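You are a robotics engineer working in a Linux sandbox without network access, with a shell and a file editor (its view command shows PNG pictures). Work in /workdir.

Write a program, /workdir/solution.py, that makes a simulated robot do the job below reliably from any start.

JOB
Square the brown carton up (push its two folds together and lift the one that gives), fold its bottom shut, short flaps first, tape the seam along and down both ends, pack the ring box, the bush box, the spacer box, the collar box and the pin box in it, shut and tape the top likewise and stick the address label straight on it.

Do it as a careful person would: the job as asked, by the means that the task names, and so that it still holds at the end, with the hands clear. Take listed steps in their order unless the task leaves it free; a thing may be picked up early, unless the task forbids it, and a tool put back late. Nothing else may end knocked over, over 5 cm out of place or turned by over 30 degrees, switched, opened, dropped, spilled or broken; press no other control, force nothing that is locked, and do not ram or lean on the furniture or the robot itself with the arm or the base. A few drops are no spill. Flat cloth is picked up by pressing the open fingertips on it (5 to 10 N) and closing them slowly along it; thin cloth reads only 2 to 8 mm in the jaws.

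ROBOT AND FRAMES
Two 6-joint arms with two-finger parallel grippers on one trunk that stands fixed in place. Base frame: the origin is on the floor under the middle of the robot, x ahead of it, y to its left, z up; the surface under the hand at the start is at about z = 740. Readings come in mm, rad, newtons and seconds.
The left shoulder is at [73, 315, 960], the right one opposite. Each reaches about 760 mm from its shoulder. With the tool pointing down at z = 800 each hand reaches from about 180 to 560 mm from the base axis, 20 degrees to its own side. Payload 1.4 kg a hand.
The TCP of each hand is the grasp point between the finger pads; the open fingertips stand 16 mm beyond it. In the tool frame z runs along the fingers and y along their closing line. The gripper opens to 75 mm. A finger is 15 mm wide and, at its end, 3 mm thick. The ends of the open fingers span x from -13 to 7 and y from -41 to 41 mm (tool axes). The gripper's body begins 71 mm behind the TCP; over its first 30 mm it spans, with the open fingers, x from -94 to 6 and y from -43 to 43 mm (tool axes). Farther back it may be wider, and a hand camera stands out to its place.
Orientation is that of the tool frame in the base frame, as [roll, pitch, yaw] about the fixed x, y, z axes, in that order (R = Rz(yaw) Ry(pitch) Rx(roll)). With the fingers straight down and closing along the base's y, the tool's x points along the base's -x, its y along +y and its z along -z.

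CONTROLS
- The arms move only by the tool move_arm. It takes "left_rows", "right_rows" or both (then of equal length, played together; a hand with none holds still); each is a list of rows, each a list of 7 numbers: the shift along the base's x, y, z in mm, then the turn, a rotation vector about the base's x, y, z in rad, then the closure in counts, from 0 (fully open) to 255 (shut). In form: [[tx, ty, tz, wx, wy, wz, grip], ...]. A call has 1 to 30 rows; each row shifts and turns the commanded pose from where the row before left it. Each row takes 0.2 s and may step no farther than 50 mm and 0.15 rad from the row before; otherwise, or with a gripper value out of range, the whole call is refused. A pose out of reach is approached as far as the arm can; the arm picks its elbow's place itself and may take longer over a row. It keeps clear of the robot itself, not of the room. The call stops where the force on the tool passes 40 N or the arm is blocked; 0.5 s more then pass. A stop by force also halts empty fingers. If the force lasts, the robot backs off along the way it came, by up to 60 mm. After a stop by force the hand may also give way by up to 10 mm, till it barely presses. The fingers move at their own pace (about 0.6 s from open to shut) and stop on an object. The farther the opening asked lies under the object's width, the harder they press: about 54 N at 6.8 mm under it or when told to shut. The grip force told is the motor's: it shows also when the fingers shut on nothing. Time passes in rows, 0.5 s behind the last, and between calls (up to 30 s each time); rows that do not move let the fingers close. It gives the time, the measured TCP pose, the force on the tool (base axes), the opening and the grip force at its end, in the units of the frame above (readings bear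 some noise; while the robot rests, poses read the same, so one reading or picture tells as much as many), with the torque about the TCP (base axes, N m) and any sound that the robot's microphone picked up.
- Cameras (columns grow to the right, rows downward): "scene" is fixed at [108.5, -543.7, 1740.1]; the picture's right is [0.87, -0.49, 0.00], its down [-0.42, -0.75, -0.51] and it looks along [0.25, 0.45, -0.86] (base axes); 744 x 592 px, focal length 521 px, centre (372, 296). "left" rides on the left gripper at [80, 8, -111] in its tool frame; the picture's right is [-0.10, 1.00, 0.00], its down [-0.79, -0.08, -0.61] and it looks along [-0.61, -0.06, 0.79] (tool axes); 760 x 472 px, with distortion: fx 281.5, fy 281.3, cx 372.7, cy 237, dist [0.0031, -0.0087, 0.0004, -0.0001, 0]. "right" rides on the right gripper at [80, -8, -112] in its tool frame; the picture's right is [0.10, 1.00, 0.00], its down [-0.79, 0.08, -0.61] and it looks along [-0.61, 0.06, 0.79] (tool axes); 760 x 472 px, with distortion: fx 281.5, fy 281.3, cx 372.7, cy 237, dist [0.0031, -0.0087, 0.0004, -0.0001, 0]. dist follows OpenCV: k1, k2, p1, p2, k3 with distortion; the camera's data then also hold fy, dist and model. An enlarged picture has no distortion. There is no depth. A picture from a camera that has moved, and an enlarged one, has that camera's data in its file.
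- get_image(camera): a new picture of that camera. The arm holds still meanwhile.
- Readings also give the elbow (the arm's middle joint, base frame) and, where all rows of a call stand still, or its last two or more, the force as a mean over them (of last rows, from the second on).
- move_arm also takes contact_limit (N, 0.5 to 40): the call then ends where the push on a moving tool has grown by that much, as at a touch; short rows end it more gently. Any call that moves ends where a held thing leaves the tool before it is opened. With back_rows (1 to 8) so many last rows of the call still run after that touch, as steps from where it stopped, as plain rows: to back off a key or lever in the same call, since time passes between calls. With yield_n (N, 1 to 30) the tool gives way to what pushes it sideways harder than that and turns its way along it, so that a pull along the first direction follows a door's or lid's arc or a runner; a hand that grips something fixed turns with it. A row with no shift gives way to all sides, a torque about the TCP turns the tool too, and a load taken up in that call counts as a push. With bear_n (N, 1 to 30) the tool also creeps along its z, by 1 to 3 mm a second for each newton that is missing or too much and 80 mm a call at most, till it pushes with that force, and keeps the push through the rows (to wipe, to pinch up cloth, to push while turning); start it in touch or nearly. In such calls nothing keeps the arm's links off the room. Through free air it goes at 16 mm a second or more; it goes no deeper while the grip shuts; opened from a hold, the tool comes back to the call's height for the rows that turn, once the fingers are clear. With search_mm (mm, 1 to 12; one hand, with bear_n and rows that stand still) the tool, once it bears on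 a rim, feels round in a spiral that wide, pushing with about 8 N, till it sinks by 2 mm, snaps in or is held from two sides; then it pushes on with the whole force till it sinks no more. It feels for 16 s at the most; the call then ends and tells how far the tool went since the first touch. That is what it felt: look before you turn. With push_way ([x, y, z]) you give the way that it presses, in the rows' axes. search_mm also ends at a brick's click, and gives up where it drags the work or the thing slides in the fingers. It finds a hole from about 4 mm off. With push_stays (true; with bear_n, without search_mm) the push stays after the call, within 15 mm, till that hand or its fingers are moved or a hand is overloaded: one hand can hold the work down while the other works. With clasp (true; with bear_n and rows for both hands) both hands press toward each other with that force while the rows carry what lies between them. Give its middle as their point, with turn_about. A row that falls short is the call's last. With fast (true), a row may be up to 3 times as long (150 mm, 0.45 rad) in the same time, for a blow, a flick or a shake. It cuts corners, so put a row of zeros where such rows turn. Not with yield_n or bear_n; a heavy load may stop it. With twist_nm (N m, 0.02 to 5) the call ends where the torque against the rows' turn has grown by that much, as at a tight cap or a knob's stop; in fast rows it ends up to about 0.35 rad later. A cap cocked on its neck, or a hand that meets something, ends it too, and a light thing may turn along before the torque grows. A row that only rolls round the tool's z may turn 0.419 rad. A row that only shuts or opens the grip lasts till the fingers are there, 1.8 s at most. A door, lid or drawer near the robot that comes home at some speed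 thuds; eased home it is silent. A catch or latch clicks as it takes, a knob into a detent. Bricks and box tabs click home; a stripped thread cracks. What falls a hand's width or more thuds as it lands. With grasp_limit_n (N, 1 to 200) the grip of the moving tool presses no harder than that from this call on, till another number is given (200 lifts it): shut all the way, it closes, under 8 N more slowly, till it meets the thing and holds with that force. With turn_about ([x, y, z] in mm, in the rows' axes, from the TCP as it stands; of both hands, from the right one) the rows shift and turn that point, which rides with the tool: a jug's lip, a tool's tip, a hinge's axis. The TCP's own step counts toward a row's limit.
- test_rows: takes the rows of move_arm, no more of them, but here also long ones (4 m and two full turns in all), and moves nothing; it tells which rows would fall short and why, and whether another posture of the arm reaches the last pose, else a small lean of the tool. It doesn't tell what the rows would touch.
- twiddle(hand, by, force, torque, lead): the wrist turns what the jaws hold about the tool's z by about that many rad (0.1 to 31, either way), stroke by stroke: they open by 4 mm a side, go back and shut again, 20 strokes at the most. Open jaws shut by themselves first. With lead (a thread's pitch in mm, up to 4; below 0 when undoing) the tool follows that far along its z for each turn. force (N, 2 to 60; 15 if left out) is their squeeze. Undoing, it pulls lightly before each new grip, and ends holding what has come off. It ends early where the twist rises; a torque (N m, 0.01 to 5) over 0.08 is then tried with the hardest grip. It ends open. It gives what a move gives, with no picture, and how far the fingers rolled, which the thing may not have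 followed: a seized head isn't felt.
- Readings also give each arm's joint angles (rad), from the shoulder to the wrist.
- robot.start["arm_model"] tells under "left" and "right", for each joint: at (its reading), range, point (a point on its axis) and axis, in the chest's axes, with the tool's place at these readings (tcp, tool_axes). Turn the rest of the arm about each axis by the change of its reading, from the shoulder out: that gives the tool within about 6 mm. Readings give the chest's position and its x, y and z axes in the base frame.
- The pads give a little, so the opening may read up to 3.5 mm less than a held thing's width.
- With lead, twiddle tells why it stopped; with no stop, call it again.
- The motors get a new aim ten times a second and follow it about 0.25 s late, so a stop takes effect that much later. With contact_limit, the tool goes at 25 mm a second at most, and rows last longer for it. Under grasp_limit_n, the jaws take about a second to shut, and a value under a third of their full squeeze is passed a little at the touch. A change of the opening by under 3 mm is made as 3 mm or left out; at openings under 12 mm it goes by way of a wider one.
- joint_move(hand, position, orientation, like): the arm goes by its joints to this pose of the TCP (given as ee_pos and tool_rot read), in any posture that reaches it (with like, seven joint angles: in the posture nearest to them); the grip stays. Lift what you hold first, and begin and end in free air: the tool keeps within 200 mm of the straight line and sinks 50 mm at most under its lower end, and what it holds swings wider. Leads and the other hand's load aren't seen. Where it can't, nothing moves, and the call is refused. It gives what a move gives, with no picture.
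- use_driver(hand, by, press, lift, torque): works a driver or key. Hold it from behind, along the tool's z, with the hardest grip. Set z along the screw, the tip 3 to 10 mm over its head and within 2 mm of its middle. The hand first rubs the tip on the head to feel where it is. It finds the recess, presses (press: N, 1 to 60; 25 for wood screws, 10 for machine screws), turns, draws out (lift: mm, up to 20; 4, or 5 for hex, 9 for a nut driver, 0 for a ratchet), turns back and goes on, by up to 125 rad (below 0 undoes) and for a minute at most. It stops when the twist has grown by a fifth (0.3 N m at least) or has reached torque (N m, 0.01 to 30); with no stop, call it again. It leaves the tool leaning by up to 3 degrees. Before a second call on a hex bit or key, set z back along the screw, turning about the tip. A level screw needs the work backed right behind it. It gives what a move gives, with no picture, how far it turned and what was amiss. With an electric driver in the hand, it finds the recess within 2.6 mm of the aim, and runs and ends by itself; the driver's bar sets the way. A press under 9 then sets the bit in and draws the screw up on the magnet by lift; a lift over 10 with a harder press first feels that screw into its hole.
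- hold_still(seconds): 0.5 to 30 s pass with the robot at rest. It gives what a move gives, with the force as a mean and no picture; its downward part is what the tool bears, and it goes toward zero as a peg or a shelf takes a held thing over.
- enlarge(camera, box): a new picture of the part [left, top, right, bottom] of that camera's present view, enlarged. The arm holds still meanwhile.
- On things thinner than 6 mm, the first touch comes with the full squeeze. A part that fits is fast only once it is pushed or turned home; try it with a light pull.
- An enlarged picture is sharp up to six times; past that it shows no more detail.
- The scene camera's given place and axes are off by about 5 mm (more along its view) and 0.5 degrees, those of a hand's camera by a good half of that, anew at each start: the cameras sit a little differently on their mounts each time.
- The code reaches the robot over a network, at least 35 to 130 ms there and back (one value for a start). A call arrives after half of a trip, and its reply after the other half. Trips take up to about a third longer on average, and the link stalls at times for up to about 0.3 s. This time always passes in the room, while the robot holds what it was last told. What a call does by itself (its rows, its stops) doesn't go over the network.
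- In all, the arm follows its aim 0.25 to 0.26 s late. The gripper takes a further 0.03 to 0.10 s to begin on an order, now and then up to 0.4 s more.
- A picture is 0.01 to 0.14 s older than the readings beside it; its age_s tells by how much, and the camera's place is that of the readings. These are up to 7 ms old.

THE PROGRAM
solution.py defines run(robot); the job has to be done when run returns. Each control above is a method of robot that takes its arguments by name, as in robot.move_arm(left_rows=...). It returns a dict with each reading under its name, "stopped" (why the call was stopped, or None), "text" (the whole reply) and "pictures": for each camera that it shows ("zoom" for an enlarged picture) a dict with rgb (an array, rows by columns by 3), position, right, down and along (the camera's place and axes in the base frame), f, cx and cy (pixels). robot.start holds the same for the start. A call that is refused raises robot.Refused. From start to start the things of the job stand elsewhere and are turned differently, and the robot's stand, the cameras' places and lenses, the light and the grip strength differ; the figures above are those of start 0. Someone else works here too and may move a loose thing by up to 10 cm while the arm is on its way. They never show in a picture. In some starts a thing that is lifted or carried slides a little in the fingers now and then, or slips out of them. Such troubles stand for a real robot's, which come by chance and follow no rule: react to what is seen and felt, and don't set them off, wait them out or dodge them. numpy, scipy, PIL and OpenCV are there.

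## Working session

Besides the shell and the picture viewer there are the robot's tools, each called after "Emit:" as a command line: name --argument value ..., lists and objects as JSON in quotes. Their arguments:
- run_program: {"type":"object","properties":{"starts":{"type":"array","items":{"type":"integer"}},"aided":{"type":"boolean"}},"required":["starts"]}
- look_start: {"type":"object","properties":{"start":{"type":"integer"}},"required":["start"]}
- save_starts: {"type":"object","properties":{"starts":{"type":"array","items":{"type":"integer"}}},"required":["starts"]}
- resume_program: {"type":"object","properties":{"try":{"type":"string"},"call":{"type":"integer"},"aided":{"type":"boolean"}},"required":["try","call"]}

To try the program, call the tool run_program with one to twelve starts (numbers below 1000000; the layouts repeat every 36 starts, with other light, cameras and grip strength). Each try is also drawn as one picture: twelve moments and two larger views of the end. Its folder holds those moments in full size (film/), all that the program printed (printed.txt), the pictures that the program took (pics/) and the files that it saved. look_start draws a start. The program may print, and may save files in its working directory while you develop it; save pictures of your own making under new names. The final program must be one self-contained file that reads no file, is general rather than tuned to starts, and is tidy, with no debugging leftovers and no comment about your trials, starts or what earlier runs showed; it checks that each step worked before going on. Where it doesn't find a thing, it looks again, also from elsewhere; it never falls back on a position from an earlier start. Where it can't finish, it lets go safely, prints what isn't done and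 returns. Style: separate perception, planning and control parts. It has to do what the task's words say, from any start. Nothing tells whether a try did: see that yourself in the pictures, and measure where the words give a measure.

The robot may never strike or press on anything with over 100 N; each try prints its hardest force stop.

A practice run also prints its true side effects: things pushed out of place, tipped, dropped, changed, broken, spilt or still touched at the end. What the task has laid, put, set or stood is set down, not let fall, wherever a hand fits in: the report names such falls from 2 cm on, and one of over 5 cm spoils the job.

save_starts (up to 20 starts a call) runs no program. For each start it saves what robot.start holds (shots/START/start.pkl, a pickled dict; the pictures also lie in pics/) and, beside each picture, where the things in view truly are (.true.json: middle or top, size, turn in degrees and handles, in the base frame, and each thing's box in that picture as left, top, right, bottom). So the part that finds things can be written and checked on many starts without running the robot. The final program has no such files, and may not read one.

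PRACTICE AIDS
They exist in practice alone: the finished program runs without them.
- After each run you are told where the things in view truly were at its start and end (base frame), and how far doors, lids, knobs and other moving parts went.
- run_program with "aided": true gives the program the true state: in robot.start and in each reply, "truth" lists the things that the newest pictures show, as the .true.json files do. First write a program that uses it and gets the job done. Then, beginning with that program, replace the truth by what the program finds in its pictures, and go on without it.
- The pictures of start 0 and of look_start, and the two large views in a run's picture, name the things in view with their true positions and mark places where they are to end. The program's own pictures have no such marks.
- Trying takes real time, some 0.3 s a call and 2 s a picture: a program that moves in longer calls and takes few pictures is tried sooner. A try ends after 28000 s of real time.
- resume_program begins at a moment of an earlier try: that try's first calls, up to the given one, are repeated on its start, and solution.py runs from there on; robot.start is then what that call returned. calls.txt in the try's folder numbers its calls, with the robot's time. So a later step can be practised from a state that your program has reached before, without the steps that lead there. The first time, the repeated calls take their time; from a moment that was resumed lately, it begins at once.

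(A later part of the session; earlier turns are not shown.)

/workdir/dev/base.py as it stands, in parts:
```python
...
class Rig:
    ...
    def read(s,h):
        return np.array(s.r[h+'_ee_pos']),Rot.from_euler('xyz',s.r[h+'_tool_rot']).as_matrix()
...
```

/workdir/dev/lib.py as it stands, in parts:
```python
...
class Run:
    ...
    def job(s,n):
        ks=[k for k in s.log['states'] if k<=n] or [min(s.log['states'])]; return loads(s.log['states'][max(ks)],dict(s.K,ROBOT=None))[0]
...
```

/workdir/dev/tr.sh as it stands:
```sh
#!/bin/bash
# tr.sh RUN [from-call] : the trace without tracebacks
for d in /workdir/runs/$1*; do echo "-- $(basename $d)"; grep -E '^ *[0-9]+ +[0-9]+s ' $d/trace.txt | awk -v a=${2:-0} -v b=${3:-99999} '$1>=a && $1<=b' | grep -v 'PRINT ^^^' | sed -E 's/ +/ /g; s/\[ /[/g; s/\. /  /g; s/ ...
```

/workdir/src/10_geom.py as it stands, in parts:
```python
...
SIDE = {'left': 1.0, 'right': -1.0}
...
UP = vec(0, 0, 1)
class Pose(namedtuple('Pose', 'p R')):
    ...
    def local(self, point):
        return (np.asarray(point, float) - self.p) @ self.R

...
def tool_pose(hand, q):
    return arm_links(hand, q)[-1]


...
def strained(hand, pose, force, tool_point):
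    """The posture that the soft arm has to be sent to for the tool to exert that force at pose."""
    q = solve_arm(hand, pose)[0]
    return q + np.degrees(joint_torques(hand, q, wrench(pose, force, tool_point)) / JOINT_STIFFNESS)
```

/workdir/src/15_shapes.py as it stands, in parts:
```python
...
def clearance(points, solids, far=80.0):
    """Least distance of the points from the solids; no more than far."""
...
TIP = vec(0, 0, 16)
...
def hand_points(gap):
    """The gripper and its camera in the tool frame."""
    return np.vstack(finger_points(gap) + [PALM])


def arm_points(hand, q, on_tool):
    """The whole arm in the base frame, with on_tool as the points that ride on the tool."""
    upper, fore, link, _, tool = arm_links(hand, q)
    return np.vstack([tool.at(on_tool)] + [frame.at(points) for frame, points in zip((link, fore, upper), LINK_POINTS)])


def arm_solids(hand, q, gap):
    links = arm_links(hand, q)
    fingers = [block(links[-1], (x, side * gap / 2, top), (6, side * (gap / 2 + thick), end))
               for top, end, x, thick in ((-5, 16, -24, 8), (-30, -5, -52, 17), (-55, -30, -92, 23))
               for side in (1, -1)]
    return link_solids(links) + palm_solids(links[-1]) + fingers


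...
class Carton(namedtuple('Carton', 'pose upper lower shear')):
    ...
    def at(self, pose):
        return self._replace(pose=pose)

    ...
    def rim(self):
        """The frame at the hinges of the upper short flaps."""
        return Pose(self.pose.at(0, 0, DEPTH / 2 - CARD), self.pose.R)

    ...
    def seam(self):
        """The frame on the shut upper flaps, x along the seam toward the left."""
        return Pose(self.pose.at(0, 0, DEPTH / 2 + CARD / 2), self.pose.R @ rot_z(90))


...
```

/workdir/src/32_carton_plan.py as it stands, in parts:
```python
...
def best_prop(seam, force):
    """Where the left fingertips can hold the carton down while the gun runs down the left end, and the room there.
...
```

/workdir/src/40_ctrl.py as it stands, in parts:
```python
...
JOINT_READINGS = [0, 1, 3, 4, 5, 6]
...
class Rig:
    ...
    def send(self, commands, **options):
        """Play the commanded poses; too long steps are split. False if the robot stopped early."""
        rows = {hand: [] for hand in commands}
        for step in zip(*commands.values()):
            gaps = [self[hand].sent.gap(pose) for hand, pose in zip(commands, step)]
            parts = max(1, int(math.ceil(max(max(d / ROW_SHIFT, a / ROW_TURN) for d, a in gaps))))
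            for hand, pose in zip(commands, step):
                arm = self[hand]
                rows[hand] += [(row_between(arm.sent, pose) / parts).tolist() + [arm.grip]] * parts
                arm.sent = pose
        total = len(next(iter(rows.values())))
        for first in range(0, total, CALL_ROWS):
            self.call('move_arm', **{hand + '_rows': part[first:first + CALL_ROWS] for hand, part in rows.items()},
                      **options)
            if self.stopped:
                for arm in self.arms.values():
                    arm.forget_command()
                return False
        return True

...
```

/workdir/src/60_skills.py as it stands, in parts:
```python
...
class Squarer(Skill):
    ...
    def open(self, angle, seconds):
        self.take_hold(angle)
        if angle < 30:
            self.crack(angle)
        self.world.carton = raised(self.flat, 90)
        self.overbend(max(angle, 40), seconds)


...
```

```bash
cd /workdir; W=230 dev/tr.sh 094_start41 275 302; W=230 dev/tr.sh 094_start41 | grep "test\|out of reach\|layout"; for s in 59 66; do W=230 dev/tr.sh 094_start$s | grep -B6 -A3 "PRINT tape the top: out of reach"; done
```

```text
-- 094_start41
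 278 494s > round_corner
 279 496s roll (-100, 20, -15.0) [-98.2 1 20.3]
 281 499s ! heard: rip
 281 499s roll (-101, 4.0, -12) [0 -2.3] [-99.2 -0.9 13.5]
 282 501s roll (-101, 4.0, -12) [0 -4.2] [-99.3 -0.7 12.3]
 283 502s roll (-101, 4.0, -12) [0 -6.5] [-100.1 -0.9 12.4]
 284 505s ! heard: rip
 284 505s roll (-40, 4.0, -10) (0.5, -6.5) [-47.2 -4.4 12.2]
 287 519s ! heard: rip, rip, rip, rip
 287 519s roll (100, 4.0, 27) (0.5, -6.5) [102.3 -0.8 11.3]
 287 519s > second_end
 288 524s roll (146, -14, 62.0) [148.5 1.3 -13.4]
 292 534s test every row is in reach
 293 536s roll (138, -14, 62.0) [140.1 -1 -10.9]
 294 537s roll (134.7, -14, 62.0) [-2.3 0 ] [133.6 1.5 -12.9]
 295 538s ! right hand out of reach, approached as far as the arm can: row 3 (row 3: the arm would meet the other arm; short by 3.0 mm and 0.017 rad)
 295 538s PRINT tape the bottom: out of reach
 295 538s > recover
 296 540s ! heard: rip
 299 544s > put right lean 0 gap 54 [330 -340 769.]/-80
 302 575s ! heard: snap
 62 80s layout [410 -35 0] [400 0 0] [465 -115 42] [400 0 0] [390 0 0] [440 -85 36] [330 -340 769.] -80.0
 96 161s ! right hand out of reach, approached as far as the arm can: row 1 (row 1: the arm can't take that pose from this posture; short by 0.0 mm and 0.052 rad)
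 292 534s test every row is in reach
 295 538s ! right hand out of reach, approached as far as the arm can: row 3 (row 3: the arm would meet the other arm; short by 3.0 mm and 0.017 rad)
 295 538s PRINT tape the bottom: out of reach
 369 710s test every row is in reach
 372 714s ! right hand out of reach, approached as far as the arm can: row 2 (row 2: the arm would meet the other arm; short by 6.0 mm and 0.017 rad)
 372 714s PRINT tape the bottom: out of reach
 441 874s test every row is in reach
 444 878s ! right hand out of reach, approached as far as the arm can: row 2 (row 2: the arm would meet the other arm; short by 7.0 mm and 0.017 rad)
 444 878s PRINT tape the bottom: out of reach
 518 1040s test every row is in reach
 520 1043s ! right hand out of reach, approached as far as the arm can: row 2 (row 2: the arm would meet the other arm; short by 4.0 mm and 0.017 rad)
 520 1043s PRINT tape the bottom: out of reach
 522 1047s ! right hand out of reach, approached as far as the arm can: row 6 (row 6: the arm would meet the other arm; short by 6.0 mm and 0.0 rad)
 592 1204s test every row is in reach
 594 1208s ! right hand out of reach, approached as far as the arm can: row 3 (row 3: the arm would meet the other arm; short by 5.0 mm and 0.017 rad)
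 594 1208s PRINT tape the bottom: out of reach
 664 1370s test every row is in reach
 667 1374s ! right hand out of reach, approached as far as the arm can: row 2 (row 2: the arm would meet the other arm; short by 6.0 mm and 0.017 rad)
 667 1374s PRINT tape the bottom: out of reach
 644 1196s > carry 
 658 1219s carton [431.5 -95.9 25.1] z 793 up 1.00 shear 3.6 l=90 r=96 n=53 f=45 fit 0.94 moved [-16.9 -19.4 -9.6] err [-2.5 -2.9 1.3] | bb=90 bt=53 ft=47 lt=89 rt=99 bw=92 lw=88 rw=88 0.2s
 658 1219s > carry 
 672 1241s carton [437.1 -91.8 28 ] z 793 up 1.00 shear 3.8 l=90 r=96 n=53 f=45 fit 0.94 moved [-16.9 -20.8 -9 ] err [-2.6 -2.2 1 ] | bb=90 bt=53 ft=47 lt=89 rt=99 bw=92 lw=88 rw=88 0.2s
 672 1241s > set_flaps
 675 1249s ! left hand out of reach, approached as far as the arm can: row 1 (row 1: the arm would meet the other arm; short by 8.0 mm and 0.0 rad)
 675 1249s PRINT tape the top: out of reach
 675 1249s > recover
 683 1259s carton [437.8 -91.1 28.2] z 792 up 1.00 shear 2.7 l=91 r=97 n=53 f=46 fit 0.92 moved [0.7 0.7 0.2] err [-1.9 -1.5 0.2] | bb=90 bt=53 ft=47 lt=89 rt=99 bw=92 lw=88 rw=88 0.5s
 683 1259s > set_flaps
 712 1320s carton [399 -115.1 23.2] z 797 up 1.00 shear 3.1 l=93 r=92 n=52 f=48 fit 0.85 moved [-21 -5.1 -6.8] err [-4.4 1.2 5.2] | bb=90 fb=90 lb=90 bt=53 ft=47 lt=89 rt=91 bw=92 lw=88 0.2s
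 712 1320s > carry 
 726 1342s carton [418.4 -114.3 34.4] z 797 up 1.00 shear 3.6 l=93 r=92 n=53 f=48 fit 0.60 moved [-15.6 -9.4 -2.4] err [2.5 6 5 ] | bb=90 fb=90 lb=90 bt=53 ft=47 lt=89 rt=91 bw=92 lw=88 0.2s
 730 1347s carton [414.1 -123.2 28.8] z 795 up 1.00 shear 3.6 l=93 r=92 n=53 f=47 fit 0.89 moved [-19.9 -18.4 -8 ] err [-1.8 -3 3.3] | bb=90 fb=90 lb=90 bt=53 ft=47 lt=89 rt=91 bw=92 lw=88 0.4s
 730 1347s > set_flaps
 732 1355s ! left hand out of reach, approached as far as the arm can: row 20 (row 20: the arm would meet the other arm; short by 17.0 mm and 0.035 rad)
 732 1355s PRINT tape the top: out of reach
 732 1355s > recover
 740 1365s carton [414.7 -122 29.4] z 796 up 1.00 shear 2.9 l=92 r=91 n=69 f=48 fit 0.91 moved [0.6 1.2 0.6] err [-1.2 -1.7 3.9] | bb=90 lb=90 rb=90 bt=53 ft=47 lt=89 rt=91 bw=92 lw=88 0.8s
 740 1365s > set_flaps
```

```bash
cd /workdir; W=200 dev/tr.sh 094_start59 | sed -n '/== 11/,/== 12/p'; W=200 dev/tr.sh 094_start66 305 345 | grep -v roll; W=200 dev/tr.sh 094_start66 755 790;  grep -h "test " runs/094*/trace.txt | cut -c1-170 | awk '{$1="";$2="";print}' | sort | uniq -c | sort -rn | head
```

```text
 527 971s == 11 fold the top shut
 527 971s > shut_over_goods
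 535 993s > shut_long right
 540 1004s > shut_long left
 549 1019s carton [441 10.5 10.6] z 795 up 1.00 shear -2.7 l=95 r=99 n=28 f=0 fit 0.48 moved [37.1 10.6 12.5] err [-16.3 -0.2 3.5] | lb=90 bt=4 ft=0 lt=46 rt=91 bw=92 lw=88 0.5s
 553 1024s carton [455.7 9.1 21.5] z 791 up 1.00 shear 2.5 l=45 r=87 n=3 f=-2 fit 0.94 moved [51.9 9.1 23.5] err [-1.5 -1.6 -0.7] | lb=90 bt=4 ft=0 lt=46 rt=91 bw=92 lw=88 2.8s
 553 1024s > carry 
 567 1050s carton [409.6 4.8 -0.5] z 793 up 1.00 shear 2.3 l=46 r=87 n=3 f=-2 fit 0.89 moved [19.6 4.8 -0.5] err [-3.1 0.6 1.4] | bb=90 rb=90 bt=4 ft=0 lt=46 rt=91 bw=92 rw=88 0.2s
 567 1050s > shut_over_goods
 576 1072s > shut_long right
 581 1083s > shut_long left
 590 1098s carton [454.5 9.5 17.7] z 791 up 1.00 shear 2.4 l=57 r=96 n=9 f=-5 fit 0.95 moved [44.9 4.6 18.3] err [-2.3 -2.2 -0.5] | lb=90 bt=8 ft=0 lt=57 rt=96 bw=92 lw=88 2.0s
 590 1098s > carry 
 605 1127s carton [415.1 4.5 -0.8] z 793 up 1.00 shear 2.1 l=57 r=96 n=8 f=-4 fit 0.94 moved [25.1 4.5 -0.8] err [-2.6 -0.1 0.9] | rb=90 bt=8 ft=0 lt=57 rt=96 bw=92 lw=88 rw=88 0.2s
 605 1127s > shut_over_goods
 613 1145s > shut_long right
 617 1154s > shut_long left
 626 1168s carton [416.9 3.4 -1.2] z 793 up 1.00 shear 1.7 l=90 r=100 n=53 f=46 fit 0.94 moved [1.8 -1.1 -0.5] err [-0.8 -1.3 1.3] | lb=90 bt=53 ft=47 lt=89 rt=99 bw=92 lw=88 0.5s
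 626 1168s PRINT fold the top shut: the flaps do not stay folded
 626 1168s > recover
 630 1171s carton [416.8 3.2 -1.2] z 793 up 1.00 shear 1.7 l=90 r=96 n=53 f=46 fit 0.93 moved [-0.1 -0.1 -0 ] err [-0.9 -1.4 1.3] | lb=90 bt=53 ft=47 lt=89 rt=99 bw=92 lw=88 0.4s
 630 1171s == 12 tape the top
-- 094_start66
 308 560s ! heard: rip, rip, rip, rip
 308 560s > second_end
 309 565s ! heard: rip
 311 572s test every row is in reach
 315 578s ! heard: rip
 316 580s ! heard: rip
 320 592s ! heard: snap
 320 592s > put right lean 0 gap 54 [250 -360 769.]/-90
 333 618s carton [446.5 -61.7 46.8] z 877 up 1.00 shear -3.0 l=87 r=90 n=81 f=54 fit 0.90 moved [-2.4 -2.2 1.7] err [2 -0.9 0.5] | bb=90 fb=90 lb=95 rb=96 ft=2 lt=1 bw=92 lw=88 rw=88 0.8s
 333 618s PRINT tape the bottom: the tape is not whole
 333 618s > recover
 337 622s carton [446.6 -64.5 47 ] z 876 up 1.00 shear -3.0 l=85 r=88 n=87 f=77 fit 0.95 moved [0.1 -2.8 0.2] err [2.1 -3.7 -0.4] | bb=90 fb=90 lb=95 rb=96 ft=2 bw=92 lw=88 rw=88 0.6s
 337 622s > set_flaps
-- 094_start66
 755 1395s red tape gun [252 -367.5 769 ] -91
 755 1395s > pick right lean 0 gap 54 [252 -367.5 769 ]/-91 4.0 [265.8 -467.6 769 ]
 761 1405s gap 21.8
 761 1405s > first_end
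 766 1416s hold [52 0 0] 0 true tilt 89
 770 1423s roll (-134.7, -57.0, -15.0) [2.5 0 ] [-135.7 -0.6 -57.1]
 771 1424s ! heard: rip
 771 1424s roll (-134.7, -57.0, -15.0) [4.6 0 ] [-134.1 0.3 -57.9]
 772 1425s roll (-134.7, -57.0, -15.0) [7.2 0 ] [-134.7 0.1 -57.1]
 773 1428s ! heard: rip
 773 1428s roll (-131.7, -8, -15.0) (7.15, 0) [-116.6 -1.2 1.1]
 774 1429s roll (-137.7, -8, -15.0) [-120.6 3.4 -4.9]
 783 1444s !! stopped stopped in row 3 (left hand): the arm was blocked (hand on something outside); the commanded pose is now the measured one ('left', array([0.3, 0.6, 1.5]), array([11.9, -10.6, 22.
 783 1444s PRINT tape the top: stopped in row 3 (left hand): the arm was blocked (hand on something outside); the commanded pose is now the measured one
 783 1444s > recover
 787 1450s > put right lean 0 gap 54 [250 -360 769.]/-90
 788 1457s ! heard: snap
     33   test every row is in reach
```

```bash
cd /workdir; grep -n "def strained" -A8 src/*.py | cut -d- -f3-; grep -n "def best_of" -A16 src/*.py | cut -d- -f3-;  grep -n "^def arm_solids" -B22 -A32 src/15_shapes.py | cut -d- -f2-; cat > /tmp/a.py <<'E'
exec(open('/workdir/dev/lib.py').read())
import re
for d in sorted(glob.glob('/workdir/runs/094*')+glob.glob('/workdir/runs/093_start30')+glob.glob('/workdir/runs/093_start19')):
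    R=Run(d.split('/')[-1]); L=open(d+'/trace.txt').read().split('\n'); seen=0
    for i,l in enumerate(L):
        if 'test every' in l:
            n=int(l.split()[0]); j=R.job(n); c=j.world.carton; seam=c.seam; F=13 if seam.p[2]>900 else 8
            if seen==F: continue
            seen=F
            pose,room=best_prop(seam,F); trip=any('meet the other' in x for x in L[i:i+6])
            rd=lambda h,k: np.degrees(np.array(R.calls[k][2][h+'_joint angles'])[JOINT_READINGS])
            ql,qr=rd('left',n+1),rd('right',n+1)
            qs=strained('left',tool_pose('left',ql),-F*UP,TIP)
            P=arm_points('left',qs,hand_points(10)); S=arm_solids('right',qr,20); cl=[round(clearance(P,[s])) for s in S]
            print(d[-8:],n,c.place,'room %.0f'%room,'trip' if trip else '', 'ql',ql.round(),'qr',qr.round(),'at',seam.local(tool_pose('left',ql).at(TIP)).round(),cl)
E
python3 /tmp/a.py
```

```text
src/10_geom.py:207:def strained(hand, pose, force, tool_point):
    """The posture that the soft arm has to be sent to for the tool to exert that force at pose."""
    q = solve_arm(hand, pose)[0]
    return q + np.degrees(joint_torques(hand, q, wrench(pose, force, tool_point)) / JOINT_STIFFNESS)
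src/30_plan.py:107:def best_of(options, judge, enough):
    """The option (cost, choice) for which judge(choice), up to enough, is most above the cost; and that judgement."""
    best = (-math.inf, None, -math.inf)
    for cost, choice in sorted(options, key=lambda option: option[0]):
        if enough - cost <= best[0]:
            break
        worth = judge(choice)
        best = max(best, (min(worth, enough) - cost, choice, worth), key=lambda option: option[0])
    return best[1:]


Lens = namedtuple('Lens', 'mount f')


def lookout(body, camera, points, facing, solids, distance, shunned=()):
    """A tool pose, quick to get to, from which the hand's camera sees the points; it keeps from the shunned eyes."""
    middle, options = points.mean(axis=0), []


PALM = points_of(palm_solids(ORIGIN), 20.0)
LINK_POINTS = [solid.points(34.0) for solid in link_solids([ORIGIN] * 3)]


def finger_points(gap):
    finger = FINGER + (0, gap / 2, 0)
    return [finger, finger * (1, -1, 1)]


def hand_points(gap):
    """The gripper and its camera in the tool frame."""
    return np.vstack(finger_points(gap) + [PALM])


def arm_points(hand, q, on_tool):
    """The whole arm in the base frame, with on_tool as the points that ride on the tool."""
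    upper, fore, link, _, tool = arm_links(hand, q)
    return np.vstack([tool.at(on_tool)] + [frame.at(points) for frame, points in zip((link, fore, upper), LINK_POINTS)])


142:def arm_solids(hand, q, gap):
    links = arm_links(hand, q)
    fingers = [block(links[-1], (x, side * gap / 2, top), (6, side * (gap / 2 + thick), end))
               for top, end, x, thick in ((-5, 16, -24, 8), (-30, -5, -52, 17), (-55, -30, -92, 23))
               for side in (1, -1)]
    return link_solids(links) + palm_solids(links[-1]) + fingers


# ----------------------------------------------------------------------------- the things of the job

LENGTH, WIDTH, DEPTH, FLAP, CARD = 240.0, 170.0, 101.0, 86.0, 3.7
ENDS, SIDES = ('left', 'right'), ('near', 'far')
FLAP_TURN = {'far': 0, 'left': 90, 'near': 180, 'right': 270}
SHUT_FLAPS = dict.fromkeys(FLAP_TURN, 90.0)
STRAIGHT_FLAPS = dict.fromkeys(FLAP_TURN, 0.0)
FLAT = 2.0          # how far the end walls are raised while the carton lies flat
HALF_SHUT = 37.0    # from this angle on, a long flap can be pressed shut from above


class Carton(namedtuple('Carton', 'pose upper lower shear')):
    """The opened carton. Its frame lies amid the walls: x across, y along, z toward the upper flaps.

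    A flap's angle is 0 in line with its wall and 90 when shut; shear is how far the walls are from square."""

    def panels(self):
        """Walls and flaps by name."""
        out = {}
        for name, turn in FLAP_TURN.items():
            if name in ENDS:
                wall, half = Pose(rot_z(turn) @ vec(LENGTH / 2 + 0.8, 0, 0), rot_z(turn + self.shear)), WIDTH / 2
            else:
                wall, half = Pose(rot_z(turn + self.shear) @ vec(WIDTH / 2 + 0.8, 0, 0), rot_z(turn)), LENGTH / 2
            wall = self.pose @ wall
_start19 417 [ 466.8 -119.3   42.5] room 23  ql [ 40.  34.  77.  35.  62. -81.] qr [ 79.   7. 138. -57. 127. -61.] at [29. -9.  5.] [80, 80, 80, 45, 80, 80, 80, 80, 65, 80, 57, 42, 38]
_start30 339 [437.8 -69.8  39.2] room 16 trip ql [ 43.  17. 103.  18.  77. -54.] qr [ 83.  19. 122. -50. 135. -61.] at [32.  2.  1.] [55, 80, 80, 42, 80, 69, 64, 80, 61, 80, 54, 50, 50]
_start41 292 [ 462.9 -117.2   40.5] room 21 trip ql [ 42.  32.  80.  29.  61. -78.] qr [ 77.  10. 134. -56. 128. -64.] at [17. 10. 17.] [80, 80, 80, 41, 80, 64, 67, 80, 54, 80, 47, 54, 44]
_start45 308 [431.2 -84.9  38.7] room 17  ql [ 41.  21.  96.  28.  61. -82.] qr [ 84.  18. 125. -51. 136. -60.] at [34.  6.  5.] [75, 80, 80, 39, 80, 56, 64, 80, 77, 80, 69, 47, 50]
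_start45 650 [ 411.6 -109.3   26.1] room 15  ql [ 44.  30. 104.   8.  62. -79.] qr [ 80.  38. 115. -59. 146. -58.] at [18.  7.  6.] [25, 80, 80, 66, 80, 71, 71, 80, 77, 80, 69, 80, 69]
_start50 359 [ 462.3 -120.8   40.3] room 22  ql [ 43.  33.  78.  33.  62. -82.] qr [ 77.  10. 136. -56. 127. -66.] at [20. 10.  9.] [80, 80, 80, 45, 80, 59, 76, 80, 66, 80, 58, 59, 50]
_start50 720 [459.2 -88.6  37. ] room 35  ql [ 42.  39.  83.  31.  67. -86.] qr [ 77.  34. 127. -71. 131. -65.] at [16. 13.  6.] [60, 80, 80, 62, 80, 64, 80, 80, 80, 80, 80, 80, 73]
_start52 321 [ 427.3 -162.6   38.1] room 29  ql [ 46.  34.  77.  31.  64. -75.] qr [ 81.   4. 143. -56. 133. -62.] at [ 23. -16.  11.] [80, 80, 80, 58, 80, 72, 80, 80, 69, 80, 61, 67, 58]
_start52 674 [432.9 -88.1  27.7] room 14  ql [ 41.  30. 102.  12.  61. -79.] qr [ 77.  40. 113. -62. 140. -61.] at [19. 11. 11.] [29, 80, 80, 67, 80, 58, 80, 80, 79, 80, 70, 80, 68]
_start58 298 [ 465.5 -117.    40.5] room 20  ql [ 42.  32.  78.  31.  63. -83.] qr [ 74.  11. 134. -54. 123. -67.] at [14. 12. 16.] [68, 80, 80, 43, 80, 48, 66, 80, 63, 80, 55, 66, 51]
_start58 647 [433.8 -88.6  34.3] room 36  ql [ 45.  34.  91.  27.  69. -85.] qr [ 78.  36. 123. -69. 133. -67.] at [15. 16. 14.] [51, 80, 80, 70, 80, 54, 80, 80, 80, 80, 80, 80, 80]
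_start59 311 [ 449.1 -111.7   38.6] room 20  ql [ 40.  29.  84.  33.  60. -81.] qr [ 80.  13. 131. -58. 130. -58.] at [31. -5.  6.] [80, 80, 80, 33, 80, 68, 63, 80, 66, 80, 56, 39, 39]
_start59 740 [437.8 -91.1  28.2] room 24  ql [ 38.  31. 101.  15.  58. -83.] qr [ 79.  40. 113. -66. 139. -58.] at [32. -4.  7.] [37, 80, 80, 61, 80, 72, 70, 80, 80, 80, 76, 76, 75]
_start63 329 [ 443.1 -141.5   35.1] room 17  ql [ 45.  32.  80.  34.  62. -78.] qr [ 78.  12. 133. -50. 134. -61.] at [34. 14.  1.] [58, 80, 80, 48, 80, 52, 67, 80, 69, 80, 61, 68, 56]
_start63 666 [432.2 -87.2  27.1] room 2  ql [ 40.  31. 103.  12.  60. -83.] qr [ 78.  41. 109. -54. 142. -59.] at [21. 11.  0.] [12, 80, 80, 74, 80, 64, 69, 80, 80, 80, 78, 80, 75]
_start66 311 [448.9 -59.5  45.1] room 19  ql [ 35.  23.  93.  32.  57. -83.] qr [ 83.  16. 127. -53. 129. -63.] at [32. -4.  5.] [80, 80, 80, 30, 80, 76, 65, 80, 80, 74, 74, 32, 33]
_start66 854 [ 416.2 -124.    28. ] room 20  ql [ 46.  37.  87.  28.  67. -76.] qr [ 80.  35. 121. -64. 143. -61.] at [28.  2.  4.] [34, 80, 80, 55, 80, 80, 74, 80, 80, 80, 80, 80, 68]
```

```bash
cd /workdir; sed -n 1,106p src/30_plan.py; grep -n "^def short_pose" -A62 src/32_carton_plan.py | cut -d- -f2-
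```

```text
# =============================================================================
# Planning: free space and ways through it
# =============================================================================

Body = namedtuple('Body', 'hand q gap carried')        # carried: solids in the tool frame


def body_points(body):
    return np.vstack([hand_points(body.gap)] + [solid.points(20.0) for solid in body.carried])


def body_solids(body):
    tool = tool_pose(body.hand, body.q)
    return arm_solids(body.hand, body.q, body.gap) + [solid._replace(pose=tool @ solid.pose) for solid in body.carried]


def room_at(hand, q, on_tool, solids):
    """How far the arm is from the solids and the table, and its hand from the shoulders."""
    points = arm_points(hand, q, on_tool)
    return min(clearance(points, solids), points[:, 2].min() - TABLE, clearance(points[:len(on_tool)], SHOULDERS))


def margin(hand, poses):
    return min(solve_arm(hand, pose)[1] for pose in poses)


def joint_span(q0, q1):
    """Roughly how far any part of the arm moves between two postures (mm)."""
    return float(np.abs(q1 - q0) @ vec(8, 7, 6, 4, 3.5, 2.5))


def joint_line(q0, q1, step=30.0):
    count = int(joint_span(q0, q1) / step) + 1
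    return [q0 + (q1 - q0) * (i + 1) / count for i in range(count)]


def plan_way(body, goal, solids, wanted=28.0):
    """Postures from the body's to the goal posture that keep clear of the solids, or None."""
    hand, start, on_tool = body.hand, body.q, body_points(body)
    ends = [(q, room_at(hand, q, on_tool, solids) - 2) for q in (start, goal)]

    def free(q):
        needed = min([wanted] + [room + 0.08 * joint_span(q, end) for end, room in ends])
        return room_at(hand, q, on_tool, solids) >= needed

    def passable(q0, q1):
        line = joint_line(q0, q1)
        return all(free(q) for q in line[2::5] + [q for i, q in enumerate(line) if i % 5 != 2])

    if passable(start, goal):
        return [goal]
    dice = np.random.default_rng(0)
    trees = [[(start, [start])], [(goal, [goal])]]
    for attempt in range(900):
        grown, other = trees[attempt % 2], trees[1 - attempt % 2]
        spread = 0.4 + attempt / 150
        q = start + (goal - start) * dice.uniform(-0.1, 1.1) if attempt % 4 < 2 else grown[dice.integers(len(grown))][0]
        q = q + spread * (dice.normal(size=6) * vec(12, 14, 16, 18, 10, 10) - vec(0, 10, 0, 0, 0, 0))
        q = np.clip(q, np.maximum(LIMITS[:, 0] + 8, vec(-80, -25, 35, -90, 0, -120)), LIMITS[:, 1] - 8)
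        near, trail = min(grown, key=lambda node: joint_span(node[0], q))
        if not free(q) or not passable(near, q):
            continue
        grown.append((q, trail + [q]))
        for end, rest in sorted(other, key=lambda node: joint_span(node[0], q))[:2]:
            if passable(q, end):
                way = trail + [q] + rest[::-1]
                return shortened(way[::-1] if attempt % 2 else way, passable)[1:]
    return None


def shortened(way, passable):
    """The way with its corners cut wherever that is passable."""
    for _ in range(2):
        way = [q for a, b in zip(way, way[1:]) for q in (a, (a + b) / 2)] + way[-1:]
        out, i = way[:1], 0
        while i < len(way) - 1:
            i = next(j for j in range(len(way) - 1, i, -1) if j == i + 1 or passable(way[i], way[j]))
            out.append(way[i])
        way = out[::-1]
    return way


class Sweep(namedtuple('Sweep', 'spare points')):
    """The space that a step takes, and the least room (mm) that the robot itself leaves for it."""

    def __or__(self, other):
        return Sweep(min(self.spare, other.spare), np.vstack([self.points, other.points]))

    def room(self, solids):
        return min(self.spare, clearance(self.points, solids))


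def sweep(solids=(), on_tool=None, **poses):
    """The sweep of the solids and of the hands at their poses."""
    on_tool = hand_points(20) if on_tool is None else on_tool
    room, points = math.inf, [solid.points(22.0) for solid in solids]
    for hand, line in poses.items():
        for pose in line:
            q, spare = solve_arm(hand, pose)
            room = min(room, 2.5 * spare, clearance(pose.at(on_tool), SHOULDERS))
            points.append(arm_points(hand, q, on_tool))
    return Sweep(room, np.vstack(points))


119:def short_pose(hand, rim, angle, out=0.0, aside=0.0):
    """The shut fingertips on the outside of the short flap at the hand's own end."""
    side, lean = SIDE[hand], np.interp(angle, (-75, 0, 110, 170), (68, 55, 42, 10))
    radius, off = np.interp(angle, (-90, 0, 90, 120, 160), (70, 62, 54, 54, 62)), 4.5 + out
    point = (aside * ramp(angle, 0, 60), side * (LENGTH / 2 - radius * sin(angle) + off * cos(angle)), radius * cos(angle) + off * sin(angle))
    turn = rot_z(side * np.interp(angle, (-75, 0), (18, 0))) @ rot_y(-np.interp(angle, (-75, 0, 100), (0, 18, 0)))
    R = turn @ axes((0, -side * sin(lean), -cos(lean)), (0, side, 0))
    return rim @ placed(point, R, (np.interp(angle, (0, 90, 150), (-6, 3, 6)), 0, 16))


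def short_entry(hand, rim, angle):
    """From where the hand comes up to that flap."""
    return short_pose(hand, rim, angle, 12).shifted(rim.R @ vec(0, SIDE[hand] * np.interp(angle, (-60, 0, 60), (32, 16, 25)), 0))


def short_exit(hand, rim):
    """The way by which it lets that flap spring back and comes off."""
    way = [short_pose(hand, rim, angle) for angle in np.linspace(175, 75, 7)]
    return way + [way[-1].shifted(rim.R @ vec(0, 80 * SIDE[hand], 50))]


def spread_pose(hand, rim, angle, inside=0.0, radius=None):
    """The shut fingertips on the inside of that flap, which leans outward by angle."""
    side, lean, off = SIDE[hand], np.interp(angle, (0, 130), (22, 38)), 3 + inside
    radius = radius or np.interp(angle, (0, 40), (72, 64))
    point = (0, side * (LENGTH / 2 + radius * sin(angle) - off * cos(angle)), radius * cos(angle) + off * sin(angle))
    return rim @ placed(point, axes((0, -side * sin(lean), -cos(lean)), (0, side, 0)), (3, 0, 16))


def backing_pose(hand, rim, out):
    """The shut fingertips at the hinge of the hand's long flap, to back the carton."""
    side = SIDE[hand]
    turn, z = (rot_y(4), -7) if hand == 'left' else (rot_z(-35) @ rot_y(-35), CARD + 8)
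    return rim @ placed((side * (WIDTH / 2 + out), 0, z), axes(turn @ vec(0, -side * sin(50), -cos(50)), (0, side, 0)), (3, 0, 16))


LONG_FLAP = {'left': 'far', 'right': 'near'}


def long_pose(hand, rim, angle, out=0.0):
    """The shut fingertips on the outside of the hand's long flap."""
    side, radius = SIDE[hand], np.interp(angle, (20, 70), (70, 62))
    off = out + (np.interp(angle, (0, 40), (13, 2)) if hand == 'left' else 3)
    lean = np.interp(angle, (0, 40), (12, 0)) if hand == 'left' else np.interp(angle, (0, 90), (25, 0))
    point = (side * (WIDTH / 2 - radius * sin(angle) + off * cos(angle)), side * 16, CARD + radius * cos(angle) + off * sin(angle))
    return rim @ placed(point, axes(rot_y(-lean) @ vec(0, -side * sin(50), -cos(50)), (0, side, 0)), (3, 0, 16))


def long_exit(hand, rim):
    return [long_pose(hand, rim, angle) for angle in np.linspace(90, 30, 5)] + [long_pose(hand, rim, 30, 20)]


def folding_sweep(carton, first=0.0):
    rim = carton.rim
    return sweep(**{hand: [backing_pose(hand, rim, 24)] for hand in SIDE}) | sweep(carton.solids(), **{hand: [short_entry(hand, rim, first), long_pose(hand, rim, 0, 24)]
                                     + [short_pose(hand, rim, angle) for angle in (0, 60, 120, 175)]
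                                     + [long_pose(hand, rim, angle) for angle in (40, 95)] for hand in SIDE})


def spreading_sweep(carton):
    rim = carton.rim
    return sweep(carton.bent(left=-130, right=-130).solids(),
                 **{hand: [spread_pose(hand, rim, 0, 35, 115)] + [spread_pose(hand, rim, angle) for angle in (0, 70, 130)]
```

```bash
cd /workdir; cat > /tmp/a.py <<'E'
exec(open('/workdir/dev/lib.py').read())
import re
for d in sorted(glob.glob('/workdir/runs/094*')):
    R=Run(d.split('/')[-1]); L=open(d+'/trace.txt').read().split('\n')
    for i,l in enumerate(L):
        if '> shut_over_goods' in l:
            n=int(l.split()[0]); j=R.job(n); rim=j.world.carton.rim; m=[int(x.split()[0]) for x in L[i:i+6] if 'shut_long' in x]
            res=[x for x in L[i:i+7] if ' carton [' in x][0]
            print(d[-8:],n,j.world.carton.place,res[res.index('moved'):][:28],res[res.index('|'):][:60])
            for k in range(m[0]-2,m[1]+1):
                c=R.calls[k]
                if c[1]!='move_arm': continue
                q={h:np.degrees(np.array(c[2][h+'_joint angles'])[JOINT_READINGS]) for h in SIDE}
                if k in (m[0]-2,m[0],m[1]-2,m[1]-1): print('    ',k,*['%s %s'%(h[0],rim.local(c[3][h][1]+tool_pose(h,q[h]).R@TIP).round()) for h in SIDE])
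E
python3 /tmp/a.py
```

```text
_start45 538 [398.   -0.8  -1.9] moved [12.   0.5  6.2] err [ | lb=90 bt=53 ft=26 lt=88 rt=90 bw=92 lw=88 rw=88 0.8s
     544 l [21. 61.  2.] r [ -2. -56.   4.]
     546 l [22. 62.  1.] r [  -0. -144.   68.]
     549 l [22. 62.  1.] r [-117.  -15.   72.]
     550 l [28. 64. -0.] r [-22. -13.   3.]
_start50 574 [430.5 -28.9  -1.6] moved [45.1  5.4 20.6] err [ | lb=90 bt=6 ft=-0 lt=60 rt=92 bw=91 lw=89 rw=89 1.3s
     580 l [22. 59.  2.] r [  0. -63.   2.]
     582 l [26. 61.  1.] r [   1. -149.   65.]
     585 l [27. 61.  1.] r [-110.  -18.   73.]
     586 l [33. 64.  0.] r [-40. -31. -19.]
_start50 610 [437.8 -20.4  -0.9] moved [-0.9 -6.8  0.8] err [ | lb=90 bt=53 ft=46 lt=88 rt=96 bw=91 lw=89 rw=89 0.5s
     616 l [33. 61.  5.] r [ -8. -67. -10.]
     618 l [33. 60.  4.] r [   0. -147.   66.]
     621 l [34. 61.  5.] r [-102.  -15.   77.]
     622 l [33. 60.  4.] r [-16. -14.   8.]
_start52 557 [394.4  -2.4  -2.4] moved [7.8 1.3 3.1] err [-1. | bt=53 ft=29 lt=88 rt=90 bw=92 lw=88 rw=88 0.8s
     563 l [23. 59.  2.] r [ -1. -56.   5.]
     565 l [24. 60.  1.] r [   0. -147.   68.]
     568 l [24. 60.  1.] r [-116.  -14.   74.]
     569 l [29. 61.  0.] r [-21. -15.   3.]
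_start58 510 [395.9 -25.1   2. ] moved [36.3  5.7 16.3] err [ | lb=90 bt=8 ft=0 lt=88 rt=91 bw=88 lw=92 0.5s
     516 l [20. 63.  4.] r [  4. -60.   2.]
     518 l [22. 64.  3.] r [   3. -147.   68.]
     521 l [24. 65.  3.] r [-108.  -14.   74.]
     522 l [32. 68.  2.] r [-39. -28. -14.]
_start58 550 [405.2 -18.    2.8] moved [-0.9 -6.4  0. ] err [ | lb=90 bt=53 ft=47 lt=89 rt=96 bw=88 lw=92 rw=92 0.5s
     557 l [33. 63.  8.] r [  1. -63.   0.]
     559 l [33. 63.  8.] r [   2. -147.   67.]
     562 l [33. 63.  8.] r [-102.  -15.   76.]
     563 l [33. 64.  6.] r [-14. -14.   8.]
_start59 527 [403.8  -0.1  -2. ] moved [37.1 10.6 12.5] err [ | lb=90 bt=4 ft=0 lt=46 rt=91 bw=92 lw=88 0.5s
     533 l [28. 60.  0.] r [  1. -58.   6.]
     535 l [31. 61.  0.] r [   3. -147.   70.]
     538 l [31. 61. -0.] r [-109.  -15.   77.]
     539 l [36. 63. -1.] r [-34. -28.  -0.]
_start59 567 [409.6   4.8  -0.5] moved [44.9  4.6 18.3] err [ | lb=90 bt=8 ft=0 lt=57 rt=96 bw=92 lw=88 2.0s
     574 l [32. 61. -0.] r [ -3. -66.  -2.]
     576 l [34. 61.  0.] r [   1. -146.   70.]
     579 l [34. 61. -0.] r [-106.  -16.   74.]
     580 l [37. 64. -1.] r [-34. -20.  25.]
_start59 605 [415.1   4.5  -0.8] moved [ 1.8 -1.1 -0.5] err [ | lb=90 bt=53 ft=47 lt=89 rt=99 bw=92 lw=88 0.5s
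     611 l [35. 61.  0.] r [ -5. -66.  -2.]
     613 l [35. 60.  0.] r [   2. -147.   71.]
     615 l [36. 60.  1.] r [-100.  -14.   78.]
     616 l [36. 60.  1.] r [-18. -13.   8.]
_start63 556 [384.5 -27.6  -0.4] moved [14.5  0.1  6.9] err [ | rb=90 bt=50 ft=30 lt=88 rt=91 bw=90 lw=90 rw=90 0.8s
     561 l [23. 59.  1.] r [  2. -56.   6.]
     563 l [23. 58.  0.] r [   1. -146.   69.]
     565 l [24. 59.  1.] r [-118.  -14.   72.]
     566 l [30. 62. -1.] r [-34. -13.   3.]
_start66 678 [397.  -51.2  -1.7] moved [ 7.8 -2.3  2.9] err [ | fb=90 lb=90 bt=53 ft=47 lt=89 rt=91 bw=92 lw=88 0.5s
     684 l [23. 58.  2.] r [ -2. -59.   1.]
     686 l [24. 59.  1.] r [   1. -146.   66.]
     689 l [24. 58.  0.] r [-115.  -15.   72.]
     690 l [28. 60. -0.] r [-21. -15.   1.]
```

```bash
cd /workdir; for d in runs/094*; do echo $d $(grep -h layout $d/trace.txt | sed -E 's/ +/ /g' | cut -d' ' -f5-); W=400 dev/tr.sh $(basename $d) | awk '/== 4|== 12|== 14/{p=1} /set_flaps|red tape gun/{p=0} p' | grep -v "carry" | sed -E 's/z [0-9]+ up.*moved/moved/; s/err.*//' | tr '\n' ';' ; echo; done; grep -n "def slide_path" -A8 src/32_carton_plan.py; grep -n "^SQUEEZE\|SQUEEZE =" src/*.py; grep -n "def dab_pose" -A5 src/*.py; grep -n "def label.*sweep" -A10 src/*.py
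```

```text
runs/094_start41 [410 -35 0] [400 0 0] [ 465 -115 42] [400 0 0] [390 0 0] [440 -85 36] [ 330. -340. 769.] -80.0
 201 349s == 4 tape the bottom; 215 375s carton [462.9 -117.2 40.5] moved [-2.1 -2.2 -1.5] ;
runs/094_start45 [390 -60 0] [380 -25 0] [425 -90 36] [400 -25 0] [390 0 0] [ 420 -110 30] [ 310. -420. 769.] -100.0
 224 386s == 4 tape the bottom; 239 414s carton [414.9 -95.3 31.8] moved [-10.1 -5.3 -4.2] ; 252 432s carton [431.2 -84.9 38.7] moved [-3.9 -0.2 -1.5] ; 574 1019s == 12 tape the top; 590 1056s carton [411.6 -109.3 26.1] moved [-8.4 0.7 -3.9] ; 723 1314s == 14 gun back;
runs/094_start50 [470 -60 0] [420 0 0] [ 465 -115 42] [480 -25 0] [430 -25 0] [460 -85 36] [ 390. -400. 769.] -90.0
 285 491s == 4 tape the bottom; 299 517s carton [462.3 -120.8 40.3] moved [-2.7 -5.8 -1.7] ; 632 1131s == 12 tape the top; 646 1156s carton [454.3 -90.4 31 ] moved [-5.7 -5.4 -5 ] ; 660 1178s carton [459.2 -88.6 37 ] moved [-6.6 -8.9 -4 ] ; 962 1802s == 14 gun back;
runs/094_start52 [330 -60 0] [340 -25 0] [ 425 -165 36] [380 25 0] [390 0 0] [440 -85 30] [ 270. -420. 769.] -100.0
 249 440s == 4 tape the bottom; 263 472s carton [427.3 -162.6 38.1] moved [2.3 2.4 2.1] ; 592 1089s == 12 tape the top; 607 1122s carton [430.2 -90 25.4] moved [-9.8 -5 -4.6] ; 620 1143s carton [432.9 -88.1 27.7] moved [-16.9 -8.1 -6.8] ; 745 1392s == 14 gun back;
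runs/094_start58 [370 -60 0] [380 -25 0] [ 465 -115 42] [400 0 0] [390 -25 0] [440 -85 36] [ 330. -460. 769.] -100.0
 225 389s == 4 tape the bottom; 239 417s carton [465.5 -117 40.5] moved [0.5 -2 -1.5] ; 573 1044s == 12 tape the top; 587 1071s carton [433.8 -88.6 34.3] moved [-6.2 -3.6 -1.7] ;
runs/094_start59 [330 -60 0] [340 -25 0] [ 445 -115 36] [400 -25 0] [390 0 0] [440 -85 30] [ 270. -440. 769.] -110.0
 241 423s == 4 tape the bottom; 256 456s carton [449.1 -111.7 38.6] moved [4.1 3.3 2.6] ; 630 1171s == 12 tape the top; 644 1196s carton [431.5 -93.5 25.2] moved [-8.5 -8.5 -4.8] ; 658 1219s carton [431.5 -95.9 25.1] moved [-16.9 -19.4 -9.6] ; 672 1241s carton [437.1 -91.8 28 ] moved [-16.9 -20.8 -9 ] ;
runs/094_start63 [390 -35 0] [400 0 0] [ 445 -140 36] [400 0 0] [390 -25 0] [440 -85 30] [ 310. -340. 769.] -80.0
 231 395s == 4 tape the bottom; 245 423s carton [442.3 -141.8 35.3] moved [-2.7 -1.8 -0.7] ; 249 429s carton [443.1 -141.5 35.1] moved [-1.9 -1.5 -0.9] ; 590 1065s == 12 tape the top; 605 1092s carton [430.2 -90.5 26.8] moved [-9.8 -5.5 -3.2] ; 609 1097s carton [432.2 -87.2 27.1] moved [-7.8 -2.2 -2.9] ;
runs/094_start66 [410 -60 0] [400 0 0] [445 -65 42] [400 -25 0] [390 -50 0] [ 420 -110 30] [ 250. -360. 769.] -90.0
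 222 389s == 4 tape the bottom; 236 417s carton [440.6 -73.1 37.1] moved [-4.4 -8.1 -4.9] ; 250 441s carton [450.1 -59.7 44.3] moved [0.7 -2.9 -2.6] ; 254 446s carton [448.9 -59.5 45.1] moved [-0.5 -2.6 -1.8] | bb=48 fb=47 lb=95 rb=96 ft=-1 rt=-0 lw=91 rw=91 0.4s; 700 1298s == 12 tape the top; 712 1320s carton [399 -115.1 23.2] moved [-21 -5.1 -6.8] ; 726 1342s carton [418.4 -114.3 34.4] moved [-15.6 -9.4 -2.4] ; 730 1347s carton [414.1 -123.2 28.8] moved [-19.9 -18.4 -8 ] ;1050 1977s == 14 gun back;1064 2003s carton [405.3 -49.6 16.4] moved [-10 -7.3 -3 ] ;1078 2023s carton [409.7 -44.4 18.5] moved [-15.6 -9.3 -3.9] ;
96:def slide_path(carton, place):
97-    return [carton.pose.toward(carton.moved(place).pose, share) for share in np.linspace(0, 1, 5)]
98-
99-
100-def tumble_path(carton, place):
101-    """A quarter turn forward about the carton's length, high enough to clear the table should it lag behind the hands."""
102-    path = [carton.moved(carton.place + (place - carton.place) * angle / 90, angle).pose for angle in np.linspace(0, 90, 10)]
103-    heights = np.maximum.accumulate([frame.p[2] for frame in path]) + 16
104-    return path[:1] + [frame.shifted(0, 0, z - frame.p[2]) for frame, z in zip(path, heights)] + [path[-1].shifted(0, 0, 16), path[-1]]
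src/32_carton_plan.py:48:CLASP_GAP, SQUEEZE = 64.0, 11.0
src/32_carton_plan.py:275:def dab_pose(label, x, z):
src/32_carton_plan.py-276-    """The right fingertips over the label."""
src/32_carton_plan.py-277-    return label @ placed((x, 0, z), rot_z(-22) @ axes((-sin(35), 0, -cos(35)), (1, 0, 0)), TIP)
src/32_carton_plan.py-278-
src/32_carton_plan.py-279-
src/32_carton_plan.py-280-def labelling_sweep(carton):
src/32_carton_plan.py:280:def labelling_sweep(carton):
src/32_carton_plan.py-281-    label = label_frame(carton)
src/32_carton_plan.py-282-    return sweep(left=[pinch_pose(label, x, z, Pinch(28, 20)) for x, z in ((PINCH_AT, 70), (PINCH_AT, 8), (-100, 25))],
src/32_carton_plan.py-283-                 right=[dab_pose(label, x, z) for x, z in ((70, 50), (42, 0), (-38, 0))])
```

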